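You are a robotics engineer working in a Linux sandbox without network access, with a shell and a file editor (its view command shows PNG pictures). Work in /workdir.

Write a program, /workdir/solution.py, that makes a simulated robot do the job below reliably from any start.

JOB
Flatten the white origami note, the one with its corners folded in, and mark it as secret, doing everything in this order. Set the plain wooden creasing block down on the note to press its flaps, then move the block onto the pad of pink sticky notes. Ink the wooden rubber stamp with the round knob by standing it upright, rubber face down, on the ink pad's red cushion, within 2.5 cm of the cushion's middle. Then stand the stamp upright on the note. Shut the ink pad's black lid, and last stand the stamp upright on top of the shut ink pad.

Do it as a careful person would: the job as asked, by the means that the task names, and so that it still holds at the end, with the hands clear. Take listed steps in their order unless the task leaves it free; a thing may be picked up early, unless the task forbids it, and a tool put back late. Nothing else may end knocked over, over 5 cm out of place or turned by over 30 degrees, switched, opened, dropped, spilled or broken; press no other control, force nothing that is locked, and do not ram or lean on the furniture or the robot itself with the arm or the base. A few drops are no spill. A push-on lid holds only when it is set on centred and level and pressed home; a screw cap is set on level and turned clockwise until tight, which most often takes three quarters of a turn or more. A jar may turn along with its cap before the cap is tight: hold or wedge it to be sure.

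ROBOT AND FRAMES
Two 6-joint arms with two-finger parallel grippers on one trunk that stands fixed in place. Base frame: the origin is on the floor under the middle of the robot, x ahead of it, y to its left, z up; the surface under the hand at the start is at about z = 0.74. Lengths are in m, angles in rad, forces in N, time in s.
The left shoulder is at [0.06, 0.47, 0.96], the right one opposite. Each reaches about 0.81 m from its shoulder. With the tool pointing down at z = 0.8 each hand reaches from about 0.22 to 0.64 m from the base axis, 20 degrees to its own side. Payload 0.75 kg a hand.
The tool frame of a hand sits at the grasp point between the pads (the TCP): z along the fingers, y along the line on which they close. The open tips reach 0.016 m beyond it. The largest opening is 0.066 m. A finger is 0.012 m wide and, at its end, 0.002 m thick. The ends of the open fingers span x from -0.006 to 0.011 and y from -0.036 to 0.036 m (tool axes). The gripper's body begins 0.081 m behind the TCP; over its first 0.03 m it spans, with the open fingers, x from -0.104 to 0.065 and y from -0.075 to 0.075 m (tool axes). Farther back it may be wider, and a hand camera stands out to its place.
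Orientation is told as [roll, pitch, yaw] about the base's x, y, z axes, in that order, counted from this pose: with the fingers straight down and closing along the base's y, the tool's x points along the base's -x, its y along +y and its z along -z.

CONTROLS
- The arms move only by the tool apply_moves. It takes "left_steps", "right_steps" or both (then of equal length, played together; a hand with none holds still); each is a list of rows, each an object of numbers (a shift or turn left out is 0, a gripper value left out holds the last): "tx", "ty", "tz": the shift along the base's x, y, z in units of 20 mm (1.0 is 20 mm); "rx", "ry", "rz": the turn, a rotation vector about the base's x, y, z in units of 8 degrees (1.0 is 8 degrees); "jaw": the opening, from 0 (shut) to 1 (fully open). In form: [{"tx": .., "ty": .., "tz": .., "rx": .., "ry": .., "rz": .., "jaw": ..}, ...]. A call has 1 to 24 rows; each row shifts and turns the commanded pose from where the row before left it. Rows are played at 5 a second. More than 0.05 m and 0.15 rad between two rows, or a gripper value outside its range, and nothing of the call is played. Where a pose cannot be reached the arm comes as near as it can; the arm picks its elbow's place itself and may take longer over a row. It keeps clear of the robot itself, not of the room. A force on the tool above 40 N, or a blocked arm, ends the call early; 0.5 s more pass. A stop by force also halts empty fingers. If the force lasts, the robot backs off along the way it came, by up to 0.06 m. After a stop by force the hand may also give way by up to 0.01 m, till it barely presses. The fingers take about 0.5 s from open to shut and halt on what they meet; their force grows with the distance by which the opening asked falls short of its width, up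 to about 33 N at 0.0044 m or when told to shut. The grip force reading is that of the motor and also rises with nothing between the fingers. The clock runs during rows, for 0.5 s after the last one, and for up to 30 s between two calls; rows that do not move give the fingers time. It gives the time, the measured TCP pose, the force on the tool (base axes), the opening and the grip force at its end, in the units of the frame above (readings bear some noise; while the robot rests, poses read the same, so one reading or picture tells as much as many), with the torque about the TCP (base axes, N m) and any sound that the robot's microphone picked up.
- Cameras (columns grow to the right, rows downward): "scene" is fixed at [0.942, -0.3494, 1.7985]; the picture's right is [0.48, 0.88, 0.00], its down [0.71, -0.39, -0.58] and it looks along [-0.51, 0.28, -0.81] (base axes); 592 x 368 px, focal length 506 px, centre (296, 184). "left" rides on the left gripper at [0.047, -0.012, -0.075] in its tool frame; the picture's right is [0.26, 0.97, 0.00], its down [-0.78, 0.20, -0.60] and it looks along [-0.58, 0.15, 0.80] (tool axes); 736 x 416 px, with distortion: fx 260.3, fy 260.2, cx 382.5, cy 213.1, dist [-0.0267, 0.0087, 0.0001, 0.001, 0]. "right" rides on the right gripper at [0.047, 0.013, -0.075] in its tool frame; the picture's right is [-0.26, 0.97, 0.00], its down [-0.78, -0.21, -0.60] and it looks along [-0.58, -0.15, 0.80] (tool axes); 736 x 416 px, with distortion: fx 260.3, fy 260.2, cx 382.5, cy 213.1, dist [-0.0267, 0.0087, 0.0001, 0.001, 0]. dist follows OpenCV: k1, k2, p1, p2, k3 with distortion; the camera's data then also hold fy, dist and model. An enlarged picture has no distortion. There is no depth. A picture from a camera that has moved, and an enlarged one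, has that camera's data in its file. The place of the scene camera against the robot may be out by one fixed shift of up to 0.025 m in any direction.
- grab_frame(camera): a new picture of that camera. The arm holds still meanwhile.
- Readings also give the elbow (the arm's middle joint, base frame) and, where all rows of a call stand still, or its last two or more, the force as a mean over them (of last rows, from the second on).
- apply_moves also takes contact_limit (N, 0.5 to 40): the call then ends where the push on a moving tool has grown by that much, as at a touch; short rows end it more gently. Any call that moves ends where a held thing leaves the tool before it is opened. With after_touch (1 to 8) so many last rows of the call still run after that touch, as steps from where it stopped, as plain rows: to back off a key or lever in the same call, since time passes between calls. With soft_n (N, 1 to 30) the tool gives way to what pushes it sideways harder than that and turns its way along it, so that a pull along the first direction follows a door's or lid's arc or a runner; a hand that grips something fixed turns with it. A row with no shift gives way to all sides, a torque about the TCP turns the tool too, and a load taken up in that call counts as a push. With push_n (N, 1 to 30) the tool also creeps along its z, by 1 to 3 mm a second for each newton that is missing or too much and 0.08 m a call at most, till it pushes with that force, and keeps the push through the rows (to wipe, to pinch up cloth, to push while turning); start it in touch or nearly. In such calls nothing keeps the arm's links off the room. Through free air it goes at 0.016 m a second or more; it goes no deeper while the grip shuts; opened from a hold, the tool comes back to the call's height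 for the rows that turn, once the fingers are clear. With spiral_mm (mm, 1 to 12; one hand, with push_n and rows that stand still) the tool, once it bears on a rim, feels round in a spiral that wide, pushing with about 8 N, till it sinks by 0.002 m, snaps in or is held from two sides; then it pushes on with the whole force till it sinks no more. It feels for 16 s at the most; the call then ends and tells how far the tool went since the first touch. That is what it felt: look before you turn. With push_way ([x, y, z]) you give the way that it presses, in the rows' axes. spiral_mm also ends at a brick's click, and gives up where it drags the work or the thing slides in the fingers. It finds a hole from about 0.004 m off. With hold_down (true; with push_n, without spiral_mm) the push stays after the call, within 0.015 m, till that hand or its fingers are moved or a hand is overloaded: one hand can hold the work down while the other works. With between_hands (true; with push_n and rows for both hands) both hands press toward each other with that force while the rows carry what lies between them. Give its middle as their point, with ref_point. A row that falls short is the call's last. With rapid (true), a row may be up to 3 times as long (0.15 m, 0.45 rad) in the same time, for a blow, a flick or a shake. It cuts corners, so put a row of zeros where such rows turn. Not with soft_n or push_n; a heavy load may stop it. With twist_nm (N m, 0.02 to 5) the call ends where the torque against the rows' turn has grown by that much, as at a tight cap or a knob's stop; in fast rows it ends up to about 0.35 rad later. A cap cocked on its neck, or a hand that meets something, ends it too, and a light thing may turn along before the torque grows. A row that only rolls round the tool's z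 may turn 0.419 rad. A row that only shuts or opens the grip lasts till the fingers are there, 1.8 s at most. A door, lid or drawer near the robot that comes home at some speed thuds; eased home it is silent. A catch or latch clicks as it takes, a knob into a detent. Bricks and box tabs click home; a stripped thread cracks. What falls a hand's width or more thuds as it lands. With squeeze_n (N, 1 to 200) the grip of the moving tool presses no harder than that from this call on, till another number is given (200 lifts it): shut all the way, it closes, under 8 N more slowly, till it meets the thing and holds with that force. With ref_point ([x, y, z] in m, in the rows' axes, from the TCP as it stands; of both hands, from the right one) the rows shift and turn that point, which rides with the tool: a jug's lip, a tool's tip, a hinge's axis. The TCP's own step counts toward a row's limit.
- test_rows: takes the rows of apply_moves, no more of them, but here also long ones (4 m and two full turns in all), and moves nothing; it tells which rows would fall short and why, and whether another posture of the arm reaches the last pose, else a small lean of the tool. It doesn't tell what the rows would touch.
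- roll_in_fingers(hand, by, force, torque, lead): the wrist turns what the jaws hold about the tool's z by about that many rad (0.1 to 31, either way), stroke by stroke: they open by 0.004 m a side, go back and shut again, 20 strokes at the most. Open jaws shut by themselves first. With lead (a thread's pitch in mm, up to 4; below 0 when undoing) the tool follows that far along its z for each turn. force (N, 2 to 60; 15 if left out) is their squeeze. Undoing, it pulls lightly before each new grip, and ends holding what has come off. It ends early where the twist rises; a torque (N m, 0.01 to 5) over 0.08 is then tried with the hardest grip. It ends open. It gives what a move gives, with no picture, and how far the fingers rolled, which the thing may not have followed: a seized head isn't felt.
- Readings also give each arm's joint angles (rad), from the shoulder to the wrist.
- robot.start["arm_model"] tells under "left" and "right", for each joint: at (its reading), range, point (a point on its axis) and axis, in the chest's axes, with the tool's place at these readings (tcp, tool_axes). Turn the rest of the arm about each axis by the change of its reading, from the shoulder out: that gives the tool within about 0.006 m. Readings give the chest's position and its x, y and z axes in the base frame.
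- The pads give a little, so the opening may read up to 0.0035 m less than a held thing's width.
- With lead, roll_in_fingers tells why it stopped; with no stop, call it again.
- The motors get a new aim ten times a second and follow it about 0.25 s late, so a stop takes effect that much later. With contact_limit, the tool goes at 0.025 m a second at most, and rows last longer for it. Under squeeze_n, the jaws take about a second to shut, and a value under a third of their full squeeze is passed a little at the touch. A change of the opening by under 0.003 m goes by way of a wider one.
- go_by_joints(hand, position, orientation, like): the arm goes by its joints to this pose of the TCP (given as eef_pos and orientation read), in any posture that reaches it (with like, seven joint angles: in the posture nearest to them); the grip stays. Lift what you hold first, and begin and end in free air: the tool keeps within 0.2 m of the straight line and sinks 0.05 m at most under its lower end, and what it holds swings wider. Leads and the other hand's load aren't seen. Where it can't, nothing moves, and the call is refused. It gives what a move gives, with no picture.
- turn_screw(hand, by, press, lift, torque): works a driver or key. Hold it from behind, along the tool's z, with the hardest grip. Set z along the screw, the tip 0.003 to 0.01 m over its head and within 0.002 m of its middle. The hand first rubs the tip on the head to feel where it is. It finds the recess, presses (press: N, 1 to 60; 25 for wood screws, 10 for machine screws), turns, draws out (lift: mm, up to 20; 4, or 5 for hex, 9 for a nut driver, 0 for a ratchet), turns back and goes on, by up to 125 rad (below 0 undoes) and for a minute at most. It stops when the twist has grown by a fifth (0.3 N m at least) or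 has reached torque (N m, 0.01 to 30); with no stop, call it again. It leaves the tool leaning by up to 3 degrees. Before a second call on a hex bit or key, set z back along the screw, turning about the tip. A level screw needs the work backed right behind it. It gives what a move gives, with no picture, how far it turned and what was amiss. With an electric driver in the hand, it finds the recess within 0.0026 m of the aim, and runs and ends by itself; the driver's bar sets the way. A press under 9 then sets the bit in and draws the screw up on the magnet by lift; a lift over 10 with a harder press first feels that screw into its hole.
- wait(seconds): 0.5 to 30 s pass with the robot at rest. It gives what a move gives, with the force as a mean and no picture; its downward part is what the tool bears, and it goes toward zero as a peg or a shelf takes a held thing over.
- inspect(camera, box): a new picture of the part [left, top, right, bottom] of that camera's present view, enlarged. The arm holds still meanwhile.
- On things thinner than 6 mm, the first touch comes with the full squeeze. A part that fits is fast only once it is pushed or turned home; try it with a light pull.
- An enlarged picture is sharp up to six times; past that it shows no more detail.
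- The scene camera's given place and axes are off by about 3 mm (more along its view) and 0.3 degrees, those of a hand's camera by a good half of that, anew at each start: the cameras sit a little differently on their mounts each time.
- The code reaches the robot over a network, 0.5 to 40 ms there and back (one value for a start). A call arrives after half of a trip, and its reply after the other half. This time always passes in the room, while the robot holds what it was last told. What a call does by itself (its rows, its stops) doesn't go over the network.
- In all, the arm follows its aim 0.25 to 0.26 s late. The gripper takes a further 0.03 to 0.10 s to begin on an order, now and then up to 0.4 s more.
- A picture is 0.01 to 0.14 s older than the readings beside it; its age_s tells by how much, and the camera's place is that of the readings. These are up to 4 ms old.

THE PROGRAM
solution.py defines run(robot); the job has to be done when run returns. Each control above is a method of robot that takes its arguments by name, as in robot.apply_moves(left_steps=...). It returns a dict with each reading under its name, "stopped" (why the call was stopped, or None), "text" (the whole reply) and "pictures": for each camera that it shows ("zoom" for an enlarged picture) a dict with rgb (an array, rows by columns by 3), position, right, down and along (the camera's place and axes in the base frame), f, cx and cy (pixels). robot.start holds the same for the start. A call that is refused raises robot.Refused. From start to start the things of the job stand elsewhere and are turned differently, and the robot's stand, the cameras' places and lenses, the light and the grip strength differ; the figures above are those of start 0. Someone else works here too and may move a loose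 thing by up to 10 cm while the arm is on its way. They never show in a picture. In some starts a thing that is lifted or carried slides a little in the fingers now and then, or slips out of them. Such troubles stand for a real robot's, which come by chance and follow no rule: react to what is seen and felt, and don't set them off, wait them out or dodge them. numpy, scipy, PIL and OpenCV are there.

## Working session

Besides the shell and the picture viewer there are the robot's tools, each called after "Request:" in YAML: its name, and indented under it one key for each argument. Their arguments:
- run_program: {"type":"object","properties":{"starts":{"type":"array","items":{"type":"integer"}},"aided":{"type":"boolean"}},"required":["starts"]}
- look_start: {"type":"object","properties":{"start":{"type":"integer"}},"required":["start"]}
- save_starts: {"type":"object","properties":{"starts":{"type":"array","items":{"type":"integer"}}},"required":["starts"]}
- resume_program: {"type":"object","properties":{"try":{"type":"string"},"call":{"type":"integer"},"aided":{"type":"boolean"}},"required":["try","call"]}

Start 0 reads:
clock: 0.0
left_eef_pos: [0.3928, 0.1423, 0.9719]
left_orientation: [0.009, 0.011, 0.0]
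left_contact_force: [0.9, -0.7, -0.2]
left_moment: [0.03, 0.06, 0.05]
left_opening: 0.066
left_gripper_force: 0.1
left_joint angles: [0.777, 0.403, 0.0, 1.304, 0.002, 1.449, 0.775]
left_elbow: [0.1831, 0.3489, 1.212]
right_eef_pos: [0.354, -0.2227, 0.9888]
right_orientation: [-0.007, 0.007, 0.003]
right_contact_force: [-0.1, 0.8, 0.5]
right_moment: [0.0, 0.0, 0.0]
right_opening: 0.066
right_gripper_force: 0.1
right_joint angles: [0.7, 0.112, 0.0, 1.67, 0.0, 1.37, 0.696]
right_elbow: [0.1308, -0.4099, 1.251]
chest position: [-0.0, 0.0, 0.96]
chest axes: [[1.0, 0.0002, 0.0], [-0.0002, 1.0, 0.0], [0.0, 0.0, 1.0]]
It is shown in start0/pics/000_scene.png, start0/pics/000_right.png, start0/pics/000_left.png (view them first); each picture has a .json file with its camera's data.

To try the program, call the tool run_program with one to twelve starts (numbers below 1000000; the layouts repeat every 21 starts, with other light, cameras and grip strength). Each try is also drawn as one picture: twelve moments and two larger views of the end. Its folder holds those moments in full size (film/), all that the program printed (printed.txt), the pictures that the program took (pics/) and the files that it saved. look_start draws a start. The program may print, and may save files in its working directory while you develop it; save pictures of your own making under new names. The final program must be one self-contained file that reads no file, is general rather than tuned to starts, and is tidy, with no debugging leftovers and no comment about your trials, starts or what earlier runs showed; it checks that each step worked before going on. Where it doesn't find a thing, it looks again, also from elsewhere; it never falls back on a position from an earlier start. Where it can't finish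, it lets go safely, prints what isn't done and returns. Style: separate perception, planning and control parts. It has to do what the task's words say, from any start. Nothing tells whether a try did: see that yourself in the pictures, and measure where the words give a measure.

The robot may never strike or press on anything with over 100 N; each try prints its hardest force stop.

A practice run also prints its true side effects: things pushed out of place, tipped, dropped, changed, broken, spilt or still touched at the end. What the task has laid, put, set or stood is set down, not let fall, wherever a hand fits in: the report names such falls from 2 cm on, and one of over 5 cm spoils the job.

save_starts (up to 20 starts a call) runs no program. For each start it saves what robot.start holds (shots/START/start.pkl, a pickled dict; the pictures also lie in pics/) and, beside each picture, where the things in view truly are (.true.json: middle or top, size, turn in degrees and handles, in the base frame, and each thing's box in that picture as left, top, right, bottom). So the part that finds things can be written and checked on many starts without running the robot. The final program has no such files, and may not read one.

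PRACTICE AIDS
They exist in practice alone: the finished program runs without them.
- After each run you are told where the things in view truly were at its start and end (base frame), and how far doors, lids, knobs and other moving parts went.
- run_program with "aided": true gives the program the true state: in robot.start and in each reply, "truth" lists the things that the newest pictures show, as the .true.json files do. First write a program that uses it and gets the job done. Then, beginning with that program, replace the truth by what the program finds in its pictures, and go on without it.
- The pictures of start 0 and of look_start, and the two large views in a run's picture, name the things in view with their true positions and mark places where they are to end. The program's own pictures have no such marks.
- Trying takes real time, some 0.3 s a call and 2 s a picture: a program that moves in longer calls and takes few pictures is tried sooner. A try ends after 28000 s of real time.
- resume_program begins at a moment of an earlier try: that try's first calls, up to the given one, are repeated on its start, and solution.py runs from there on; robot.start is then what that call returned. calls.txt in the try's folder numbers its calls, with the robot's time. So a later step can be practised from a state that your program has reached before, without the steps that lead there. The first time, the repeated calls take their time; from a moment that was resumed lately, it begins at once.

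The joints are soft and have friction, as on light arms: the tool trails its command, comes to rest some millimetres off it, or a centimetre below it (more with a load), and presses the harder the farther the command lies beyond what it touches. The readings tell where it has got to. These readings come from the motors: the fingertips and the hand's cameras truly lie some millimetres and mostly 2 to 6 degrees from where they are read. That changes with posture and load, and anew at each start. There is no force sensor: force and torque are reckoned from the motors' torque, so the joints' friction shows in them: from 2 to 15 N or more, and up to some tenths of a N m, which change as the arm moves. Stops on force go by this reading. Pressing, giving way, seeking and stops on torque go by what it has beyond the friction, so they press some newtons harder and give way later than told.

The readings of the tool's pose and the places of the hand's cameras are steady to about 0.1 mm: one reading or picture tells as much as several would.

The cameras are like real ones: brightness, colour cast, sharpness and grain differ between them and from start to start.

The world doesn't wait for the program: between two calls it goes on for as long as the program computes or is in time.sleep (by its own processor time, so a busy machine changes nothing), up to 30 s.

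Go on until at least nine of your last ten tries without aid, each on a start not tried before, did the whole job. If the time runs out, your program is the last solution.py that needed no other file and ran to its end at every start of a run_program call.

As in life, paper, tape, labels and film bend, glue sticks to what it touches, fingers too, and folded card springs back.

```bash
cd /workdir; ls -laR . | head -50; cat start0/pics/*.json; nproc; free -g; python3 -V; pip list 2>/dev/null | head -50
```

```text
.:
total 16
drwxr-xr-x  4 agent agent 4096 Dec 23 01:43 .
drwxr-xr-x 22 root  root  4096 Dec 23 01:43 ..
drwxr-xr-x  2 agent agent 4096 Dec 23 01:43 pics
drwxr-xr-x  3 agent agent 4096 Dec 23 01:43 start0

./pics:
total 8
drwxr-xr-x 2 agent agent 4096 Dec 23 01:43 .
drwxr-xr-x 4 agent agent 4096 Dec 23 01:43 ..

./start0:
total 12
drwxr-xr-x 3 agent agent 4096 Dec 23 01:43 .
drwxr-xr-x 4 agent agent 4096 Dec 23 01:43 ..
drwxr-xr-x 2 agent agent 4096 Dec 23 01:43 pics

./start0/pics:
total 1084
drwxr-xr-x 2 agent agent   4096 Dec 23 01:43 .
drwxr-xr-x 3 agent agent   4096 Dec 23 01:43 ..
-rw-r--r-- 1 agent agent    274 Jan  1  1970 000_left.json
-rw-r--r-- 1 agent agent 404536 Jan  1  1970 000_left.png
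-rw-r--r-- 1 agent agent    278 Jan  1  1970 000_right.json
-rw-r--r-- 1 agent agent 384245 Jan  1  1970 000_right.png
-rw-r--r-- 1 agent agent    196 Jan  1  1970 000_scene.json
-rw-r--r-- 1 agent agent 295396 Jan  1  1970 000_scene.png
{"position": [0.3464, 0.1291, 1.0483], "right": [-0.2554, 0.9668, 0.0108], "down": [0.7815, 0.1998, 0.591], "along": [0.5692, 0.1594, -0.8066], "f": 260.3, "cx": 382.5, "cy": 213.1, "fy": 260.2, "dist": [-0.0267, 0.0087, 0.0001, 0.001, 0], "model": "radial", "age_s": 0.044}{"position": [0.3069, -0.2107, 1.0648], "right": [0.2527, 0.9675, -0.0091], "down": [0.7806, -0.1983, 0.5927], "along": [0.5717, -0.1569, -0.8053], "f": 260.3, "cx": 382.5, "cy": 213.1, "fy": 260.2, "dist": [-0.0267, 0.0087, 0.0001, 0.001, 0], "model": "radial", "age_s": 0.049}{"position": [0.942, -0.3494, 1.7985], "right": [0.479, 0.8778, 0.0], "down": [0.7133, -0.3893, -0.5827], "along": [-0.5115, 0.2792, -0.8127], "f": 505.5, "cx": 296.0, "cy": 184.0, "age_s": 0.105}2
               total        used        free      shared  buff/cache   available
Mem:               3           0           3           0           0           3
Swap:              0           0           0
Python 3.13.15
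```

View /workdir/start0/pics/000_scene.png

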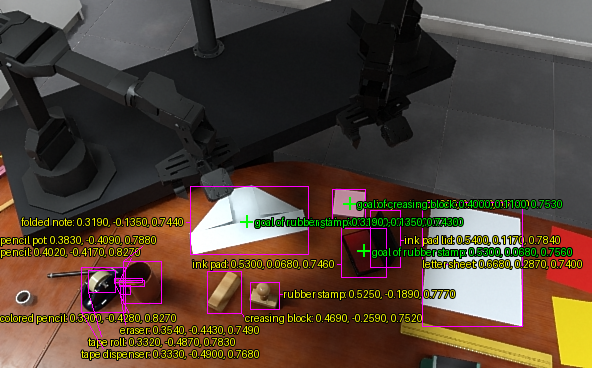

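View /workdir/start0/pics/000_right.png

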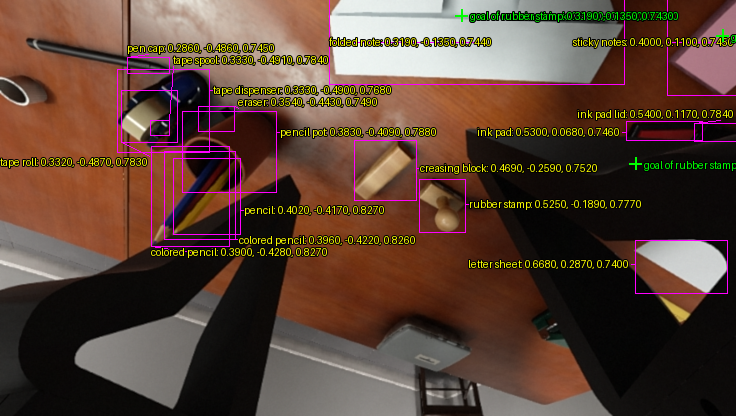

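View /workdir/start0/pics/000_left.png

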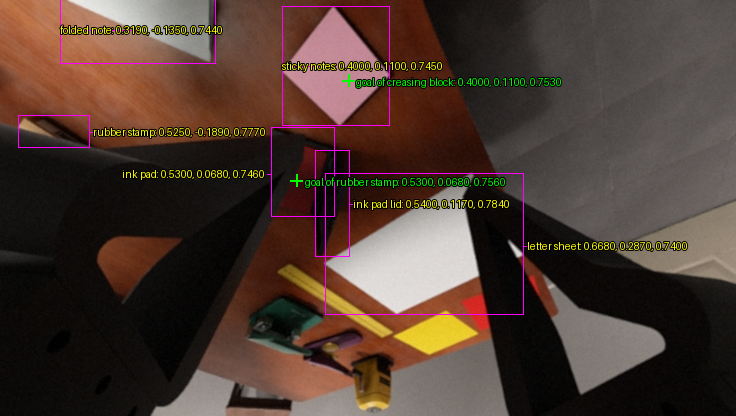

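Request:
save_starts:
  starts: [0,1,2,3,4,5,6,7,8,9,10,11,12,13,14,15,16,17,18,19]

```text
shots/0: start.pkl, pics/000_scene.true.json, pics/000_right.true.json, pics/000_left.true.json
shots/1: start.pkl, pics/000_scene.true.json, pics/000_right.true.json, pics/000_left.true.json
shots/2: start.pkl, pics/000_scene.true.json, pics/000_right.true.json, pics/000_left.true.json
shots/3: start.pkl, pics/000_scene.true.json, pics/000_right.true.json, pics/000_left.true.json
shots/4: start.pkl, pics/000_scene.true.json, pics/000_right.true.json, pics/000_left.true.json
shots/5: start.pkl, pics/000_scene.true.json, pics/000_right.true.json, pics/000_left.true.json
shots/6: start.pkl, pics/000_scene.true.json, pics/000_right.true.json, pics/000_left.true.json
shots/7: start.pkl, pics/000_scene.true.json, pics/000_right.true.json, pics/000_left.true.json
shots/8: start.pkl, pics/000_scene.true.json, pics/000_right.true.json, pics/000_left.true.json
shots/9: start.pkl, pics/000_scene.true.json, pics/000_right.true.json, pics/000_left.true.json
shots/10: start.pkl, pics/000_scene.true.json, pics/000_right.true.json, pics/000_left.true.json
shots/11: start.pkl, pics/000_scene.true.json, pics/000_right.true.json, pics/000_left.true.json
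shots/12: start.pkl, pics/000_scene.true.json, pics/000_right.true.json, pics/000_left.true.json
shots/13: start.pkl, pics/000_scene.true.json, pics/000_right.true.json, pics/000_left.true.json
shots/14: start.pkl, pics/000_scene.true.json, pics/000_right.true.json, pics/000_left.true.json
shots/15: start.pkl, pics/000_scene.true.json, pics/000_right.true.json, pics/000_left.true.json
shots/16: start.pkl, pics/000_scene.true.json, pics/000_right.true.json, pics/000_left.true.json
shots/17: start.pkl, pics/000_scene.true.json, pics/000_right.true.json, pics/000_left.true.json
shots/18: start.pkl, pics/000_scene.true.json, pics/000_right.true.json, pics/000_left.true.json
shots/19: start.pkl, pics/000_scene.true.json, pics/000_right.true.json, pics/000_left.true.json
```

```bash
cd /workdir; ls -R shots | head -40; cat shots/0/pics/*scene*.true.json; python3 -c "
import numpy, scipy, cv2, PIL; print(numpy.__version__, scipy.__version__, cv2.__version__, PIL.__version__)
import importlib
for m in ['torch','sklearn','matplotlib','numba','skimage','mujoco']:
    try: importlib.import_module(m); print(m,'ok')
    except Exception as e: print(m,'no')
"; which gcc g++ cc
```

```text
shots:
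0
1
10
11
12
13
14
15
16
17
18
19
2
3
4
5
6
7
8
9

shots/0:
pics
start.pkl

shots/0/pics:
000_left.json
000_left.png
000_left.true.json
000_right.json
000_right.png
000_right.true.json
000_scene.json
000_scene.png
000_scene.true.json

shots/1:
pics
start.pkl
{"time_s": 0.0, "things": [{"name": "creasing block", "centre": [0.469, -0.259, 0.752], "size": [0.085, 0.034, 0.024], "yaw": 123.0, "tilt": 0, "foot_top_z": [0.74, 0.764], "box": [207, 271, 241, 313]}, {"name": "folded note", "centre": [0.319, -0.135, 0.744], "corners": [[0.343, -0.285, 0.741], [0.413, -0.015, 0.741], [0.36, -0.001, 0.74], [0.213, -0.141, 0.741]], "top_z": 0.761, "own_corners": [[0.331, -0.103, 0.761], [0.314, -0.169, 0.76], [0.292, -0.272, 0.752], [0.362, -0.002, 0.751]], "lies_open": 0.58, "box": [190, 186, 308, 254]}, {"name": "sticky notes", "centre": [0.4, 0.11, 0.745], "size": [0.076, 0.076, 0.01], "yaw": 53.0, "tilt": 0, "foot_top_z": [0.74, 0.75], "box": [332, 189, 365, 220]}, {"name": "rubber stamp", "centre": [0.525, -0.189, 0.777], "size": [0.06, 0.03, 0.074], "yaw": -135.0, "tilt": 0, "foot_top_z": [0.74, 0.814], "box": [250, 282, 279, 309]}, {"name": "ink pad", "centre": [0.53, 0.068, 0.746], "size": [0.11, 0.072, 0.013], "yaw": -11.0, "tilt": 0, "foot_top_z": [0.74, 0.753], "box": [341, 228, 386, 277]}, {"name": "ink pad lid", "centre": [0.54, 0.117, 0.784], "handles": [[0.541, 0.122, 0.823]], "moves": "turns", "axis": [-0.98, 0.19, 0.0], "pivot": [0.537, 0.105, 0.748], "now": 100.1, "shut_open": [0.0, 178.0], "box": [370, 210, 400, 267]}, {"name": "pencil", "centre": [0.402, -0.417, 0.827], "size": [0.008, 0.007, 0.175], "yaw": -134.0, "tilt": 158, "foot_top_z": [0.745, 0.91], "box": [119, 280, 144, 286]}, {"name": "colored pencil", "centre": [0.396, -0.422, 0.826], "size": [0.008, 0.007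, 0.175], "yaw": -135.0, "tilt": 155, "foot_top_z": [0.745, 0.907]}, {"name": "colored pencil", "centre": [0.39, -0.428, 0.827], "size": [0.008, 0.007, 0.175], "yaw": -136.0, "tilt": 158, "foot_top_z": [0.745, 0.91], "box": [114, 278, 142, 282]}, {"name": "pencil pot", "centre": [0.383, -0.409, 0.788], "size": [0.06, 0.06, 0.095], "yaw": -135.0, "tilt": 0, "foot_top_z": [0.74, 0.835], "box": [123, 261, 161, 303]}, {"name": "eraser", "centre": [0.354, -0.443, 0.749], "size": [0.036, 0.011, 0.019], "yaw": -79.0, "tilt": 0, "foot_top_z": [0.74, 0.759], "box": [120, 285, 130, 294]}, {"name": "tape spool", "centre": [0.333, -0.491, 0.784], "size": [0.024, 0.024, 0.036], "yaw": -65.0, "tilt": 90, "foot_top_z": [0.772, 0.796]}, {"name": "tape roll", "centre": [0.332, -0.487, 0.783], "size": [0.06, 0.051, 0.019], "yaw": -65.0, "tilt": 90, "foot_top_z": [0.758, 0.809], "box": [88, 270, 115, 292]}, {"name": "tape dispenser", "centre": [0.333, -0.49, 0.768], "size": [0.118, 0.057, 0.056], "yaw": -65.0, "tilt": 0, "foot_top_z": [0.74, 0.796], "box": [81, 267, 125, 312]}, {"name": "pen cap", "centre": [0.286, -0.486, 0.745], "size": [0.01, 0.01, 0.04], "yaw": 157.0, "tilt": 90, "foot_top_z": [0.739, 0.751]}, {"name": "letter sheet", "centre": [0.668, 0.287, 0.74], "corners": [[0.7, 0.113, 0.74], [0.844, 0.273, 0.74], [0.637, 0.46, 0.74], [0.492, 0.3, 0.74]], "top_z": 0.741, "own_corners": [[0.637, 0.46, 0.74], [0.492, 0.3, 0.74], [0.7, 0.113, 0.74], [0.844, 0.273, 0.74]], "lies_open": 1.0, "box": [422, 202, 522, 326]}]}2.3.5 1.16.1 4.12.0 12.3.0
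torch no
sklearn no
matplotlib no
numba no
skimage no
mujoco okwhich: no gcc in (/usr/local/sbin:/usr/local/bin:/usr/sbin:/usr/bin:/sbin:/bin)
which: no g++ in (/usr/local/sbin:/usr/local/bin:/usr/sbin:/usr/bin:/sbin:/bin)
which: no cc in (/usr/local/sbin:/usr/local/bin:/usr/sbin:/usr/bin:/sbin:/bin)
```

Request:
save_starts:
  starts: [20,21,22,23,24,25,26,27,28,29,30,31,32,33,34,35,36,37,38,39]

```text
shots/20: start.pkl, pics/000_scene.true.json, pics/000_right.true.json, pics/000_left.true.json
shots/21: start.pkl, pics/000_scene.true.json, pics/000_right.true.json, pics/000_left.true.json
shots/22: start.pkl, pics/000_scene.true.json, pics/000_right.true.json, pics/000_left.true.json
shots/23: start.pkl, pics/000_scene.true.json, pics/000_right.true.json, pics/000_left.true.json
shots/24: start.pkl, pics/000_scene.true.json, pics/000_right.true.json, pics/000_left.true.json
shots/25: start.pkl, pics/000_scene.true.json, pics/000_right.true.json, pics/000_left.true.json
shots/26: start.pkl, pics/000_scene.true.json, pics/000_right.true.json, pics/000_left.true.json
shots/27: start.pkl, pics/000_scene.true.json, pics/000_right.true.json, pics/000_left.true.json
shots/28: start.pkl, pics/000_scene.true.json, pics/000_right.true.json, pics/000_left.true.json
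shots/29: start.pkl, pics/000_scene.true.json, pics/000_right.true.json, pics/000_left.true.json
shots/30: start.pkl, pics/000_scene.true.json, pics/000_right.true.json, pics/000_left.true.json
shots/31: start.pkl, pics/000_scene.true.json, pics/000_right.true.json, pics/000_left.true.json
shots/32: start.pkl, pics/000_scene.true.json, pics/000_right.true.json, pics/000_left.true.json
shots/33: start.pkl, pics/000_scene.true.json, pics/000_right.true.json, pics/000_left.true.json
shots/34: start.pkl, pics/000_scene.true.json, pics/000_right.true.json, pics/000_left.true.json
shots/35: start.pkl, pics/000_scene.true.json, pics/000_right.true.json, pics/000_left.true.json
shots/36: start.pkl, pics/000_scene.true.json, pics/000_right.true.json, pics/000_left.true.json
shots/37: start.pkl, pics/000_scene.true.json, pics/000_right.true.json, pics/000_left.true.json
shots/38: start.pkl, pics/000_scene.true.json, pics/000_right.true.json, pics/000_left.true.json
shots/39: start.pkl, pics/000_scene.true.json, pics/000_right.true.json, pics/000_left.true.json
```

```bash
cd /workdir; cat > /tmp/a.py <<'E'
import json,pickle,numpy as np
for s in range(40):
    T={}
    for c in ['scene','left','right']:
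        for t in json.load(open(f'shots/{s}/pics/000_{c}.true.json'))['things']: T.setdefault(t['name'],t)
    st=pickle.load(open(f'shots/{s}/start.pkl','rb'))
    print('==',s, st['pictures']['scene']['position'],st['pictures']['scene']['along'],st['pictures']['scene']['f'], st['left_eef_pos'],st['right_eef_pos'], st['chest position'])
    for n in ['creasing block','rubber stamp','sticky notes','ink pad']:
        t=T.get(n)
        print('  ',n, t and (t['centre'],t['size'],t['yaw']))
    t=T['ink pad lid'];print('   lid',t['pivot'],t['axis'],t['now'],t['handles'])
    t=T['folded note'];print('   note',t['centre'],t['top_z'],t['lies_open'])
    print('   others',[k for k in T if k not in ['creasing block','rubber stamp','sticky notes','ink pad','ink pad lid','folded note']])
E
python3 /tmp/a.py | head -200; python3 -c "
import pickle
st=pickle.load(open('shots/0/start.pkl','rb'))
for k,v in st.items():
    if k!='pictures': print(k,repr(v))
for c,p in st['pictures'].items(): print(c,{k:(v if k!='rgb' else v.shape) for k,v in p.items()})
"
```

```text
== 0 [ 0.942  -0.3494  1.7985] [-0.5115  0.2792 -0.8127] 505.5 [0.3928, 0.1423, 0.9719] [0.354, -0.2227, 0.9888] [-0.0, 0.0, 0.96]
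   creasing block ([0.469, -0.259, 0.752], [0.085, 0.034, 0.024], 123.0)
   rubber stamp ([0.525, -0.189, 0.777], [0.06, 0.03, 0.074], -135.0)
   sticky notes ([0.4, 0.11, 0.745], [0.076, 0.076, 0.01], 53.0)
   ink pad ([0.53, 0.068, 0.746], [0.11, 0.072, 0.013], -11.0)
   lid [0.537, 0.105, 0.748] [-0.98, 0.19, 0.0] 100.1 [[0.541, 0.122, 0.823]]
   note [0.319, -0.135, 0.744] 0.761 0.58
   others ['pencil', 'colored pencil', 'pencil pot', 'eraser', 'tape spool', 'tape roll', 'tape dispenser', 'pen cap', 'letter sheet']
== 1 [ 0.3724 -1.0584  1.4637] [-0.0633  0.844  -0.5327] 505.5 [0.3445, 0.0795, 0.9987] [0.3589, -0.2144, 1.0031] [-0.0, 0.0, 0.9601]
   creasing block ([0.308, -0.312, 0.752], [0.085, 0.034, 0.024], 49.0)
   rubber stamp ([0.511, -0.199, 0.777], [0.06, 0.03, 0.074], -135.0)
   sticky notes ([0.248, 0.105, 0.745], [0.076, 0.076, 0.01], 120.0)
   ink pad ([0.535, -0.032, 0.746], [0.11, 0.072, 0.013], -60.0)
   lid [0.567, -0.014, 0.748] [-0.5, 0.87, 0.0] 100.1 [[0.583, -0.005, 0.823]]
   note [0.283, -0.1, 0.744] 0.761 0.58
   others ['pencil', 'colored pencil', 'pencil pot', 'eraser', 'tape spool', 'tape roll', 'tape dispenser', 'pen cap', 'black pen']
== 2 [0.7704 0.2563 1.5356] [-0.488  -0.3249 -0.8102] 505.5 [0.3407, 0.0962, 0.9764] [0.3674, -0.1998, 1.029] [0.0002, -0.0, 0.96]
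   creasing block ([0.508, -0.272, 0.752], [0.085, 0.034, 0.024], 65.0)
   rubber stamp ([0.446, -0.241, 0.777], [0.06, 0.03, 0.074], -135.0)
   sticky notes ([0.28, 0.154, 0.745], [0.076, 0.076, 0.01], 67.0)
   ink pad ([0.532, -0.008, 0.746], [0.11, 0.072, 0.013], -21.0)
   lid [0.545, 0.026, 0.748] [-0.93, 0.36, 0.0] 100.1 [[0.552, 0.043, 0.823]]
   note [0.283, -0.1, 0.744] 0.761 0.58
   others ['pencil', 'colored pencil', 'pencil pot', 'eraser', 'tape spool', 'tape roll', 'tape dispenser', 'pen cap', 'letter sheet']
== 3 [ 0.6809 -0.3833  1.5525] [-0.3866  0.3846 -0.8382] 437.8 [0.3394, 0.1016, 1.0207] [0.3156, -0.1613, 1.0488] [-0.0, -0.0002, 0.9601]
   creasing block ([0.426, -0.295, 0.752], [0.085, 0.034, 0.024], -76.0)
   rubber stamp ([0.626, -0.111, 0.777], [0.06, 0.03, 0.074], -135.0)
   sticky notes ([0.518, 0.192, 0.745], [0.076, 0.076, 0.01], 142.0)
   ink pad ([0.486, 0.053, 0.746], [0.11, 0.072, 0.013], 12.0)
   lid [0.478, 0.089, 0.748] [-0.98, -0.21, 0.0] 100.1 [[0.474, 0.107, 0.823]]
   note [0.319, -0.135, 0.744] 0.761 0.58
   others ['pencil', 'colored pencil', 'pencil pot', 'eraser', 'tape spool', 'tape roll', 'tape dispenser', 'pen cap']
== 4 [0.6177 0.7213 1.7409] [-0.2454 -0.6396 -0.7285] 505.5 [0.3402, 0.0996, 1.0333] [0.4105, -0.2307, 0.9505] [0.0, -0.0001, 0.96]
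   creasing block ([0.495, -0.304, 0.752], [0.085, 0.034, 0.024], 77.0)
   rubber stamp ([0.478, -0.222, 0.777], [0.06, 0.03, 0.074], -135.0)
   sticky notes ([0.25, 0.095, 0.745], [0.076, 0.076, 0.01], 8.0)
   ink pad ([0.432, 0.074, 0.746], [0.11, 0.072, 0.013], -102.0)
   lid [0.468, 0.067, 0.748] [0.21, 0.98, 0.0] 100.1 [[0.486, 0.063, 0.823]]
   note [0.283, -0.1, 0.744] 0.761 0.58
   others ['pencil', 'colored pencil', 'pencil pot', 'tape spool', 'tape roll', 'tape dispenser', 'black pen']
== 5 [0.6745 0.3426 1.5009] [-0.4239 -0.4703 -0.7741] 505.5 [0.3452, 0.0802, 1.0177] [0.3519, -0.2264, 1.0367] [-0.0002, 0.0002, 0.9598]
   creasing block ([0.516, -0.265, 0.752], [0.085, 0.034, 0.024], -54.0)
   rubber stamp ([0.502, -0.157, 0.777], [0.06, 0.03, 0.074], -135.0)
   sticky notes ([0.325, 0.089, 0.745], [0.076, 0.076, 0.01], -174.0)
   ink pad ([0.471, -0.013, 0.746], [0.11, 0.072, 0.013], -148.0)
   lid [0.491, -0.044, 0.748] [0.85, 0.53, 0.0] 100.1 [[0.5, -0.06, 0.823]]
   note [0.283, -0.17, 0.744] 0.761 0.58
   others ['pencil', 'colored pencil', 'pencil pot', 'eraser', 'tape spool', 'tape roll', 'tape dispenser', 'pen cap', 'letter sheet']
== 6 [0.9252 0.2052 1.3886] [-0.6937 -0.2443 -0.6776] 426.1 [0.3352, 0.1146, 1.0228] [0.3177, -0.1557, 1.0381] [0.0001, 0.0, 0.96]
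   creasing block ([0.289, -0.309, 0.752], [0.085, 0.034, 0.024], 62.0)
   rubber stamp ([0.499, -0.085, 0.777], [0.06, 0.03, 0.074], -135.0)
   sticky notes ([0.434, 0.215, 0.745], [0.076, 0.076, 0.01], 34.0)
   ink pad ([0.591, 0.054, 0.746], [0.11, 0.072, 0.013], -62.0)
   lid [0.624, 0.071, 0.748] [-0.46, 0.89, 0.0] 100.1 [[0.64, 0.079, 0.823]]
   note [0.283, -0.1, 0.744] 0.761 0.58
   others ['pencil', 'colored pencil', 'pencil pot', 'eraser', 'tape spool', 'tape roll', 'tape dispenser', 'pen cap', 'letter sheet']
== 7 [ 0.9127 -0.0631  1.3631] [-0.7636 -0.032  -0.6449] 505.5 [0.3944, 0.139, 0.9576] [0.4601, -0.2523, 0.9504] [0.0, 0.0002, 0.96]
   creasing block ([0.38, -0.315, 0.752], [0.085, 0.034, 0.024], 137.0)
   rubber stamp ([0.527, -0.1, 0.777], [0.06, 0.03, 0.074], -135.0)
   sticky notes ([0.416, 0.134, 0.745], [0.076, 0.076, 0.01], 121.0)
   ink pad ([0.486, 0.016, 0.746], [0.11, 0.072, 0.013], 44.0)
   lid [0.461, 0.042, 0.748] [-0.72, -0.69, 0.0] 100.1 [[0.448, 0.056, 0.823]]
   note [0.283, -0.17, 0.744] 0.761 0.58
   others ['pencil', 'colored pencil', 'pencil pot', 'letter sheet', 'tape spool', 'tape roll', 'tape dispenser', 'crayon case lid']
== 8 [1.0045 0.1416 1.4547] [-0.6828 -0.292  -0.6698] 472.7 [0.4015, 0.2528, 1.0127] [0.3549, -0.6819, 1.015] [0.0, 0.0001, 0.9601]
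   creasing block ([0.604, -0.154, 0.752], [0.085, 0.034, 0.024], -97.0)
   rubber stamp ([0.572, 0.116, 0.777], [0.06, 0.03, 0.074], -90.0)
   sticky notes ([0.277, -0.009, 0.745], [0.076, 0.076, 0.01], -178.0)
   ink pad ([0.496, 0.206, 0.746], [0.11, 0.072, 0.013], 89.0)
   lid [0.459, 0.207, 0.748] [-0.02, -1.0, 0.0] 100.1 [[0.441, 0.207, 0.823]]
   note [0.421, -0.12, 0.744] 0.761 0.58
   others ['index card', 'eraser', 'letter sheet', 'paste brush', 'ruler', 'sketch pad', 'hole punch lever', 'hole punch', 'paste tub']
== 9 [0.5448 0.7414 1.7399] [-0.2327 -0.6296 -0.7413] 505.5 [0.3165, 0.1589, 1.0272] [0.3934, -0.1419, 0.9625] [0.0002, 0.0001, 0.96]
   creasing block ([0.475, -0.304, 0.752], [0.085, 0.034, 0.024], -73.0)
   rubber stamp ([0.501, -0.032, 0.777], [0.06, 0.03, 0.074], -135.0)
   sticky notes ([0.319, 0.19, 0.745], [0.076, 0.076, 0.01], 111.0)
   ink pad ([0.474, 0.086, 0.746], [0.11, 0.072, 0.013], -40.0)
   lid [0.498, 0.115, 0.748] [-0.76, 0.64, 0.0] 100.1 [[0.509, 0.129, 0.823]]
   note [0.283, -0.1, 0.744] 0.761 0.58
   others ['pencil', 'colored pencil', 'pencil pot', 'eraser', 'tape roll', 'tape dispenser']
== 10 [ 1.2126 -0.3551  1.4386] [-0.8222  0.2223 -0.5241] 505.5 [0.2857, 0.0507, 1.0453] [0.401, -0.3472, 1.005] [-0.0, 0.0, 0.9599]
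   creasing block ([0.371, -0.31, 0.752], [0.085, 0.034, 0.024], 120.0)
   rubber stamp ([0.537, -0.18, 0.777], [0.06, 0.03, 0.074], -135.0)
   sticky notes ([0.381, 0.08, 0.745], [0.076, 0.076, 0.01], 55.0)
   ink pad ([0.492, -0.051, 0.746], [0.11, 0.072, 0.013], -7.0)
   lid [0.497, -0.014, 0.748] [-0.99, 0.13, 0.0] 100.1 [[0.499, 0.004, 0.823]]
   note [0.248, -0.135, 0.744] 0.761 0.58
   others ['pencil', 'colored pencil', 'pencil pot', 'eraser', 'tape roll', 'tape dispenser', 'black pen', 'used-up tape core']
== 11 [0.8678 0.1496 1.3909] [-0.6978 -0.254  -0.6698] 450.2 [0.3369, 0.1092, 1.0015] [0.3719, -0.1902, 1.0096] [0.0, -0.0, 0.9598]
   creasing block ([0.342, -0.338, 0.752], [0.085, 0.034, 0.024], -61.0)
   rubber stamp ([0.549, -0.24, 0.777], [0.06, 0.03, 0.074], -135.0)
   sticky notes ([0.31, 0.154, 0.745], [0.076, 0.076, 0.01], -66.0)
   ink pad ([0.499, 0.047, 0.746], [0.11, 0.072, 0.013], 164.0)
   lid [0.488, 0.012, 0.748] [0.96, -0.28, 0.0] 100.1 [[0.483, -0.006, 0.823]]
   note [0.248, -0.135, 0.744] 0.761 0.58
   others ['pencil', 'colored pencil', 'pencil pot', 'eraser', 'tape spool', 'tape roll', 'tape dispenser', 'letter sheet', 'pen cap']
== 12 [0.7402 0.3825 1.3932] [-0.5152 -0.5132 -0.6864] 437.7 [0.3388, 0.1031, 1.0413] [0.351, -0.2279, 1.0479] [0.0001, -0.0001, 0.96]
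   creasing block ([0.419, -0.304, 0.752], [0.085, 0.034, 0.024], -172.0)
   rubber stamp ([0.506, -0.262, 0.777], [0.06, 0.03, 0.074], -135.0)
   sticky notes ([0.45, 0.125, 0.745], [0.076, 0.076, 0.01], -89.0)
   ink pad ([0.499, -0.009, 0.746], [0.11, 0.072, 0.013], 21.0)
   lid [0.485, 0.026, 0.748] [-0.93, -0.36, 0.0] 100.1 [[0.478, 0.043, 0.823]]
   note [0.283, -0.17, 0.744] 0.761 0.58
   others ['pencil', 'colored pencil', 'pencil pot', 'eraser', 'tape spool', 'tape roll', 'tape dispenser', 'pen cap', 'letter sheet']
== 13 [-0.1537 -0.3477  1.5598] [ 0.5726  0.3834 -0.7247] 505.5 [0.3364, 0.1112, 1.0113] [0.4551, -0.3594, 0.9876] [-0.0002, -0.0003, 0.96]
   creasing block ([0.423, -0.361, 0.752], [0.085, 0.034, 0.024], -112.0)
   rubber stamp ([0.484, -0.224, 0.777], [0.06, 0.03, 0.074], -135.0)
   sticky notes ([0.266, 0.136, 0.745], [0.076, 0.076, 0.01], 31.0)
   ink pad ([0.515, 0.011, 0.746], [0.11, 0.072, 0.013], -46.0)
   lid [0.542, 0.037, 0.748] [-0.7, 0.72, 0.0] 100.1 [[0.555, 0.049, 0.823]]
   note [0.248, -0.135, 0.744] 0.761 0.58
   others ['pencil', 'colored pencil', 'pencil pot', 'letter sheet', 'crayon case lid']
== 14 [ 0.9086 -0.4212  1.3107] [-0.6864  0.4456 -0.5747] 481.3 [0.3256, 0.1394, 1.0189] [0.3662, -0.202, 1.0158] [-0.0, -0.0001, 0.9601]
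   creasing block ([0.468, -0.312, 0.752], [0.085, 0.034, 0.024], -140.0)
   rubber stamp ([0.506, -0.108, 0.777], [0.06, 0.03, 0.074], -135.0)
   sticky notes ([0.355, 0.147, 0.745], [0.076, 0.076, 0.01], -11.0)
   ink pad ([0.5, 0.104, 0.746], [0.11, 0.072, 0.013], -93.0)
   lid [0.537, 0.102, 0.748] [0.05, 1.0, 0.0] 100.1 [[0.555, 0.101, 0.823]]
   note [0.283, -0.1, 0.744] 0.761 0.58
   others ['pencil', 'colored pencil', 'pencil pot', 'eraser', 'tape spool', 'tape roll', 'tape dispenser', 'pen cap', 'black pen']
== 15 [0.6265 0.4657 1.4238] [-0.4256 -0.5429 -0.724 ] 427.4 [0.3236, 0.144, 1.0427] [0.3238, -0.1427, 1.0568] [0.0001, 0.0, 0.96]
   creasing block ([0.409, -0.209, 0.752], [0.085, 0.034, 0.024], 17.0)
   rubber stamp ([0.511, -0.184, 0.777], [0.06, 0.03, 0.074], -135.0)
   sticky notes ([0.332, 0.202, 0.745], [0.076, 0.076, 0.01], -141.0)
   ink pad ([0.54, 0.066, 0.746], [0.11, 0.072, 0.013], 27.0)
   lid [0.523, 0.1, 0.748] [-0.89, -0.46, 0.0] 100.1 [[0.515, 0.116, 0.823]]
   note [0.319, -0.064, 0.744] 0.761 0.58
   others ['pencil', 'colored pencil', 'pencil pot', 'eraser', 'tape spool', 'tape roll', 'tape dispenser', 'pen cap']
== 16 [0.8332 0.3968 1.2662] [-0.5922 -0.5776 -0.5618] 473.1 [0.3443, 0.0826, 0.9801] [0.3436, -0.2388, 0.9941] [-0.0, -0.0, 0.9599]
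   creasing block ([0.484, -0.252, 0.752], [0.085, 0.034, 0.024], 49.0)
   rubber stamp ([0.547, -0.142, 0.777], [0.06, 0.03, 0.074], -135.0)
   sticky notes ([0.474, 0.062, 0.745], [0.076, 0.076, 0.01], -112.0)
   ink pad ([0.576, -0.002, 0.746], [0.11, 0.072, 0.013], -155.0)
   lid [0.592, -0.036, 0.748] [0.9, 0.43, 0.0] 100.1 [[0.6, -0.052, 0.823]]
   note [0.283, -0.17, 0.744] 0.761 0.58
   others ['pencil', 'colored pencil', 'pencil pot', 'eraser', 'tape spool', 'tape roll', 'tape dispenser', 'pen cap', 'letter sheet']
== 17 [ 0.7425 -0.6465  1.7881] [-0.32    0.5155 -0.7949] 505.5 [0.3364, 0.1133, 1.0437] [0.3313, -0.1253, 1.0323] [-0.0, -0.0, 0.9601]
   creasing block ([0.464, -0.287, 0.752], [0.085, 0.034, 0.024], 177.0)
   rubber stamp ([0.584, -0.163, 0.777], [0.06, 0.03, 0.074], -135.0)
   sticky notes ([0.349, 0.19, 0.745], [0.076, 0.076, 0.01], 89.0)
   ink pad ([0.559, 0.046, 0.746], [0.11, 0.072, 0.013], -30.0)
   lid [0.578, 0.078, 0.748] [-0.87, 0.5, 0.0] 100.1 [[0.587, 0.094, 0.823]]
   note [0.319, -0.064, 0.744] 0.761 0.58
   others ['pencil', 'colored pencil', 'pencil pot', 'eraser', 'tape spool', 'tape roll', 'tape dispenser', 'pen cap']
== 18 [ 0.8523 -0.6456  1.6828] [-0.4295  0.5269 -0.7334] 505.5 [0.3374, 0.108, 1.0506] [0.3729, -0.1898, 1.019] [0.0001, 0.0, 0.9599]
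   creasing block ([0.419, -0.271, 0.752], [0.085, 0.034, 0.024], -2.0)
   rubber stamp ([0.538, -0.158, 0.777], [0.06, 0.03, 0.074], -135.0)
   sticky notes ([0.411, 0.079, 0.745], [0.076, 0.076, 0.01], -21.0)
   ink pad ([0.584, -0.02, 0.746], [0.11, 0.072, 0.013], -29.0)
   lid [0.602, 0.013, 0.748] [-0.87, 0.48, 0.0] 100.1 [[0.611, 0.029, 0.823]]
   note [0.319, -0.135, 0.744] 0.761 0.58
   others ['pencil', 'colored pencil', 'pencil pot', 'eraser', 'tape spool', 'tape roll', 'tape dispenser', 'pen cap']
== 19 [ 0.9282 -0.712   1.5487] [-0.5404  0.5722 -0.6169] 505.5 [0.3457, 0.0781, 1.0126] [0.3845, -0.2454, 0.95] [-0.0, -0.0001, 0.9601]
   creasing block ([0.416, -0.274, 0.752], [0.085, 0.034, 0.024], 171.0)
   rubber stamp ([0.494, -0.18, 0.777], [0.06, 0.03, 0.074], -135.0)
   sticky notes ([0.356, 0.127, 0.745], [0.076, 0.076, 0.01], 69.0)
   ink pad ([0.485, 0.02, 0.746], [0.11, 0.072, 0.013], 119.0)
   lid [0.453, 0.002, 0.748] [0.48, -0.88, 0.0] 100.1 [[0.437, -0.007, 0.823]]
   note [0.283, -0.1, 0.744] 0.761 0.58
   others ['pencil', 'colored pencil', 'pencil pot', 'eraser', 'tape spool', 'tape roll', 'tape dispenser', 'black pen']
== 20 [ 0.7651 -0.5474  1.3573] [-0.4716  0.596  -0.6499] 425.8 [0.3447, 0.0837, 1.0225] [0.4212, -0.2484, 0.9869] [-0.0, 0.0001, 0.9601]
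   creasing block ([0.474, -0.289, 0.752], [0.085, 0.034, 0.024], -98.0)
   rubber stamp ([0.582, -0.111, 0.777], [0.06, 0.03, 0.074], -135.0)
   sticky notes ([0.438, 0.232, 0.745], [0.076, 0.076, 0.01], 158.0)
   ink pad ([0.584, 0.013, 0.746], [0.11, 0.072, 0.013], 142.0)
   lid [0.561, -0.016, 0.748] [0.78, -0.62, 0.0] 100.1 [[0.55, -0.031, 0.823]]
   note [0.354, -0.1, 0.744] 0.761 0.58
   others ['pencil', 'colored pencil', 'pencil pot', 'eraser', 'tape spool', 'tape roll', 'tape dispenser', 'pen cap', 'black pen']
== 21 [ 0.9115 -0.0845  1.4295] [-0.6844  0.0388 -0.728 ] 505.5 [0.3387, 0.1029, 1.0148] [0.3119, -0.168, 1.0505] [0.0002, -0.0001, 0.96]
   creasing block ([0.469, -0.259, 0.752], [0.085, 0.034, 0.024], 123.0)
   rubber stamp ([0.525, -0.189, 0.777], [0.06, 0.03, 0.074], -135.0)
   sticky notes ([0.4, 0.11, 0.745], [0.076, 0.076, 0.01], 53.0)
   ink pad ([0.53, 0.068, 0.746], [0.11, 0.072, 0.013], -11.0)
   lid [0.537, 0.105, 0.748] [-0.98, 0.19, 0.0] 100.1 [[0.541, 0.122, 0.823]]
   note [0.319, -0.135, 0.744] 0.761 0.58
   others ['pencil', 'colored pencil', 'pencil pot', 'eraser', 'tape spool', 'tape roll', 'tape dispenser', 'pen cap']
== 22 [0.6959 0.411  1.3911] [-0.5266 -0.5412 -0.6556] 461.4 [0.347, 0.0688, 1.0109] [0.4148, -0.2748, 0.9514] [0.0001, 0.0, 0.9599]
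   creasing block ([0.308, -0.313, 0.752], [0.085, 0.034, 0.024], 49.0)
   rubber stamp ([0.511, -0.199, 0.777], [0.06, 0.03, 0.074], -135.0)
   sticky notes ([0.248, 0.105, 0.745], [0.076, 0.076, 0.01], 120.0)
   ink pad ([0.535, -0.033, 0.746], [0.11, 0.072, 0.013], -60.0)
   lid [0.567, -0.014, 0.748] [-0.5, 0.87, 0.0] 100.1 [[0.583, -0.005, 0.823]]
   note [0.283, -0.1, 0.744] 0.761 0.58
   others ['pencil', 'colored pencil', 'pencil pot', 'tape spool', 'tape roll', 'tape dispenser', 'pen cap', 'black pen']
== 23 [0.8041 0.3191 1.4782] [-0.5476 -0.401  -0.7344] 505.5 [0.3491, 0.0588, 0.9834] [0.4277, -0.2914, 1.0469] [-0.0001, -0.0, 0.96]
   creasing block ([0.508, -0.272, 0.752], [0.085, 0.034, 0.024], 65.0)
   rubber stamp ([0.446, -0.241, 0.777], [0.06, 0.03, 0.074], -135.0)
   sticky notes ([0.28, 0.154, 0.745], [0.076, 0.076, 0.01], 67.0)
   ink pad ([0.532, -0.008, 0.746], [0.11, 0.072, 0.013], -21.0)
   lid [0.545, 0.026, 0.748] [-0.93, 0.36, 0.0] 100.1 [[0.552, 0.043, 0.823]]
   note [0.283, -0.1, 0.744] 0.761 0.58
   others ['pencil', 'colored pencil', 'pencil pot', 'tape roll', 'tape dispenser', 'pen cap', 'black pen']
== 24 [ 0.8595 -0.435   1.3953] [-0.598   0.4597 -0.6566] 486.8 [0.3244, 0.1424, 1.0074] [0.3756, -0.1834, 0.9914] [0.0, 0.0, 0.9601]
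   creasing block ([0.426, -0.296, 0.752], [0.085, 0.034, 0.024], -76.0)
   rubber stamp ([0.626, -0.111, 0.777], [0.06, 0.03, 0.074], -135.0)
   sticky notes ([0.518, 0.192, 0.745], [0.076, 0.076, 0.01], 142.0)
   ink pad ([0.486, 0.053, 0.746], [0.11, 0.072, 0.013], 12.0)
   lid [0.478, 0.089, 0.748] [-0.98, -0.21, 0.0] 100.1 [[0.474, 0.107, 0.823]]
   note [0.319, -0.135, 0.744] 0.761 0.58
   others ['pencil', 'colored pencil', 'pencil pot', 'eraser', 'tape spool', 'tape roll', 'tape dispenser', 'pen cap']
stopped None
text 'clock: 0.0\nleft_eef_pos: [0.3928, 0.1423, 0.9719]\nleft_orientation: [0.009, 0.011, 0.0]\nleft_contact_force: [0.9, -0.7, -0.2]\nleft_moment: [0.03, 0.06, 0.05]\nleft_opening: 0.066\nleft_gripper_force: 0.1\nleft_joint angles: [0.777, 0.403, 0.0, 1.304, 0.002, 1.449, 0.775]\nleft_elbow: [0.1831, 0.3489, 1.212]\nright_eef_pos: [0.354, -0.2227, 0.9888]\nright_orientation: [-0.007, 0.007, 0.003]\nright_contact_force: [-0.1, 0.8, 0.5]\nright_moment: [0.0, 0.0, 0.0]\nright_opening: 0.066\nright_gripper_force: 0.1\nright_joint angles: [0.7, 0.112, 0.0, 1.67, 0.0, 1.37, 0.696]\nright_elbow: [0.1308, -0.4099, 1.251]\nchest position: [-0.0, 0.0, 0.96]\nchest axes: [[1.0, 0.0002, 0.0], [-0.0002, 1.0, 0.0], [0.0, 0.0, 1.0]]'
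clock 0.0
left_eef_pos [0.3928, 0.1423, 0.9719]
left_orientation [0.009, 0.011, 0.0]
left_contact_force [0.9, -0.7, -0.2]
left_moment [0.03, 0.06, 0.05]
left_opening 0.066
left_gripper_force 0.1
left_joint angles [0.777, 0.403, 0.0, 1.304, 0.002, 1.449, 0.775]
left_elbow [0.1831, 0.3489, 1.212]
right_eef_pos [0.354, -0.2227, 0.9888]
right_orientation [-0.007, 0.007, 0.003]
right_contact_force [-0.1, 0.8, 0.5]
right_moment [0.0, 0.0, 0.0]
right_opening 0.066
right_gripper_force 0.1
right_joint angles [0.7, 0.112, 0.0, 1.67, 0.0, 1.37, 0.696]
right_elbow [0.1308, -0.4099, 1.251]
chest position [-0.0, 0.0, 0.96]
chest axes [[1.0, 0.0002, 0.0], [-0.0002, 1.0, 0.0], [0.0, 0.0, 1.0]]
arm_model {'left': {'at': [0.7772, 0.40404, 0.0, 1.30306, 0.0014, 1.44845, 0.7751], 'range': [[-3.05433, 3.05433], [-1.81514, 1.22173], [0.0, 0.0], [0.03491, 3.10669], [-3.05433, 3.05433], [-1.8326, 2.19911], [-3.05433, 3.05433]], 'point': [[0.06, 0.47, -0.0481], [0.06, 0.47, 0.0], [0.06, 0.47, 0.0], [0.1831, 0.3489, 0.2524], [0.3244, 0.2099, 0.2253], [0.395, 0.1404, 0.2117], [0.3938, 0.1414, 0.1069]], 'axis': [[0.0, 0.0, -1.0], [0.7013, 0.7128, 0.0], [0.0, 0.0, 0.0], [0.7013, 0.7128, 0.0], [-0.7062, 0.6948, 0.1358], [0.7012, 0.713, -0.0014], [0.0109, -0.0088, 0.9999]], 'slides': [False, False, False, False, False, False, False], 'tcp': [0.3929, 0.1422, 0.012], 'tool_axes': [[-0.9999, 0.0011, 0.0101], [0.0012, 1.0, 0.0087], [-0.0101, 0.0088, -0.9999]]}, 'right': {'at': [0.6997, 0.11222, 0.0, 1.66993, -0.00017, 1.37078, 0.69621], 'range': [[-3.05433, 3.05433], [-1.81514, 1.22173], [0.0, 0.0], [0.03491, 3.10669], [-3.05433, 3.05433], [-1.8326, 2.19911], [-3.05433, 3.05433]], 'point': [[0.06, -0.47, -0.048], [0.06, -0.47, 0.0], [0.06, -0.47, 0.0], [0.131, -0.4103, 0.2915], [0.2806, -0.2843, 0.2495],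 [0.3554, -0.2214, 0.2285], [0.3545, -0.2221, 0.1238]], 'axis': [[0.0, 0.0, 1.0], [-0.644, 0.765, 0.0], [0.0, 0.0, 0.0], [-0.644, 0.765, 0.0], [0.748, 0.6297, -0.2098], [-0.6441, 0.765, -0.0002], [-0.0085, -0.0075, -0.9999]], 'slides': [False, False, False, False, False, False, False], 'tcp': [0.3537, -0.2228, 0.0288], 'tool_axes': [[-1.0, -0.0027, 0.0077], [-0.0027, 1.0, -0.0074], [-0.0077, -0.0075, -0.9999]]}}
scene {'position': array([ 0.942 , -0.3494,  1.7985]), 'right': array([0.479 , 0.8778, 0.    ]), 'down': array([ 0.7133, -0.3893, -0.5827]), 'along': array([-0.5115,  0.2792, -0.8127]), 'f': 505.5, 'cx': 296.0, 'cy': 184.0, 'age_s': 0.105, 'rgb': (368, 592, 3)}
right {'position': array([ 0.3069, -0.2107,  1.0648]), 'right': array([ 0.2527,  0.9675, -0.0091]), 'down': array([ 0.7806, -0.1983,  0.5927]), 'along': array([ 0.5717, -0.1569, -0.8053]), 'f': 260.3, 'cx': 382.5, 'cy': 213.1, 'fy': 260.2, 'dist': array([-0.0267,  0.0087,  0.0001,  0.001 ,  0.    ]), 'model': 'radial', 'age_s': 0.049, 'rgb': (416, 736, 3)}
left {'position': array([0.3464, 0.1291, 1.0483]), 'right': array([-0.2554,  0.9668,  0.0108]), 'down': array([0.7815, 0.1998, 0.591 ]), 'along': array([ 0.5692,  0.1594, -0.8066]), 'f': 260.3, 'cx': 382.5, 'cy': 213.1, 'fy': 260.2, 'dist': array([-0.0267,  0.0087,  0.0001,  0.001 ,  0.    ]), 'model': 'radial', 'age_s': 0.044, 'rgb': (416, 736, 3)}Traceback (most recent call last):
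  File "/tmp/a.py", line 10, in <module>
    print('  ',n, t and (t['centre'],t['size'],t['yaw']))
    ~~~~~^^^^^^^^^^^^^^^^^^^^^^^^^^^^^^^^^^^^^^^^^^^^^^^^
BrokenPipeError: [Errno 32] Broken pipe
```

```bash
cd /workdir; mkdir -p dev/v; cat > dev/mont.py <<'E'
import sys,cv2,numpy as np
def mont(files,out,cols=3,scale=1.0,labels=None):
    ims=[]
    for i,f in enumerate(files):
        im=cv2.imread(f) if isinstance(f,str) else f.copy()
        if scale!=1: im=cv2.resize(im,None,fx=scale,fy=scale,interpolation=cv2.INTER_AREA if scale<1 else cv2.INTER_CUBIC)
        lab=labels[i] if labels else (f[-40:] if isinstance(f,str) else str(i))
        cv2.putText(im,lab,(3,12),0,0.4,(0,255,0),1)
        ims.append(im)
    h=max(i.shape[0] for i in ims);w=max(i.shape[1] for i in ims)
    rows=(len(ims)+cols-1)//cols
    M=np.zeros((rows*h,cols*w,3),np.uint8)
    for k,im in enumerate(ims):
        r,c=divmod(k,cols);M[r*h:r*h+im.shape[0],c*w:c*w+im.shape[1]]=im
    cv2.imwrite(out,M)
if __name__=='__main__':
    mont(sys.argv[4:],sys.argv[1],int(sys.argv[2]),float(sys.argv[3]))
E
python3 dev/mont.py dev/v/m1.png 3 1 $(for i in 0 1 2 3 4 5 6 7 8 9 10 11; do echo shots/$i/pics/000_scene.png; done)
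python3 dev/mont.py dev/v/m2.png 3 1 $(for i in 12 13 14 15 16 17 18 19 20 29 34 22; do echo shots/$i/pics/000_scene.png; done)
```

```text
(no output)
```

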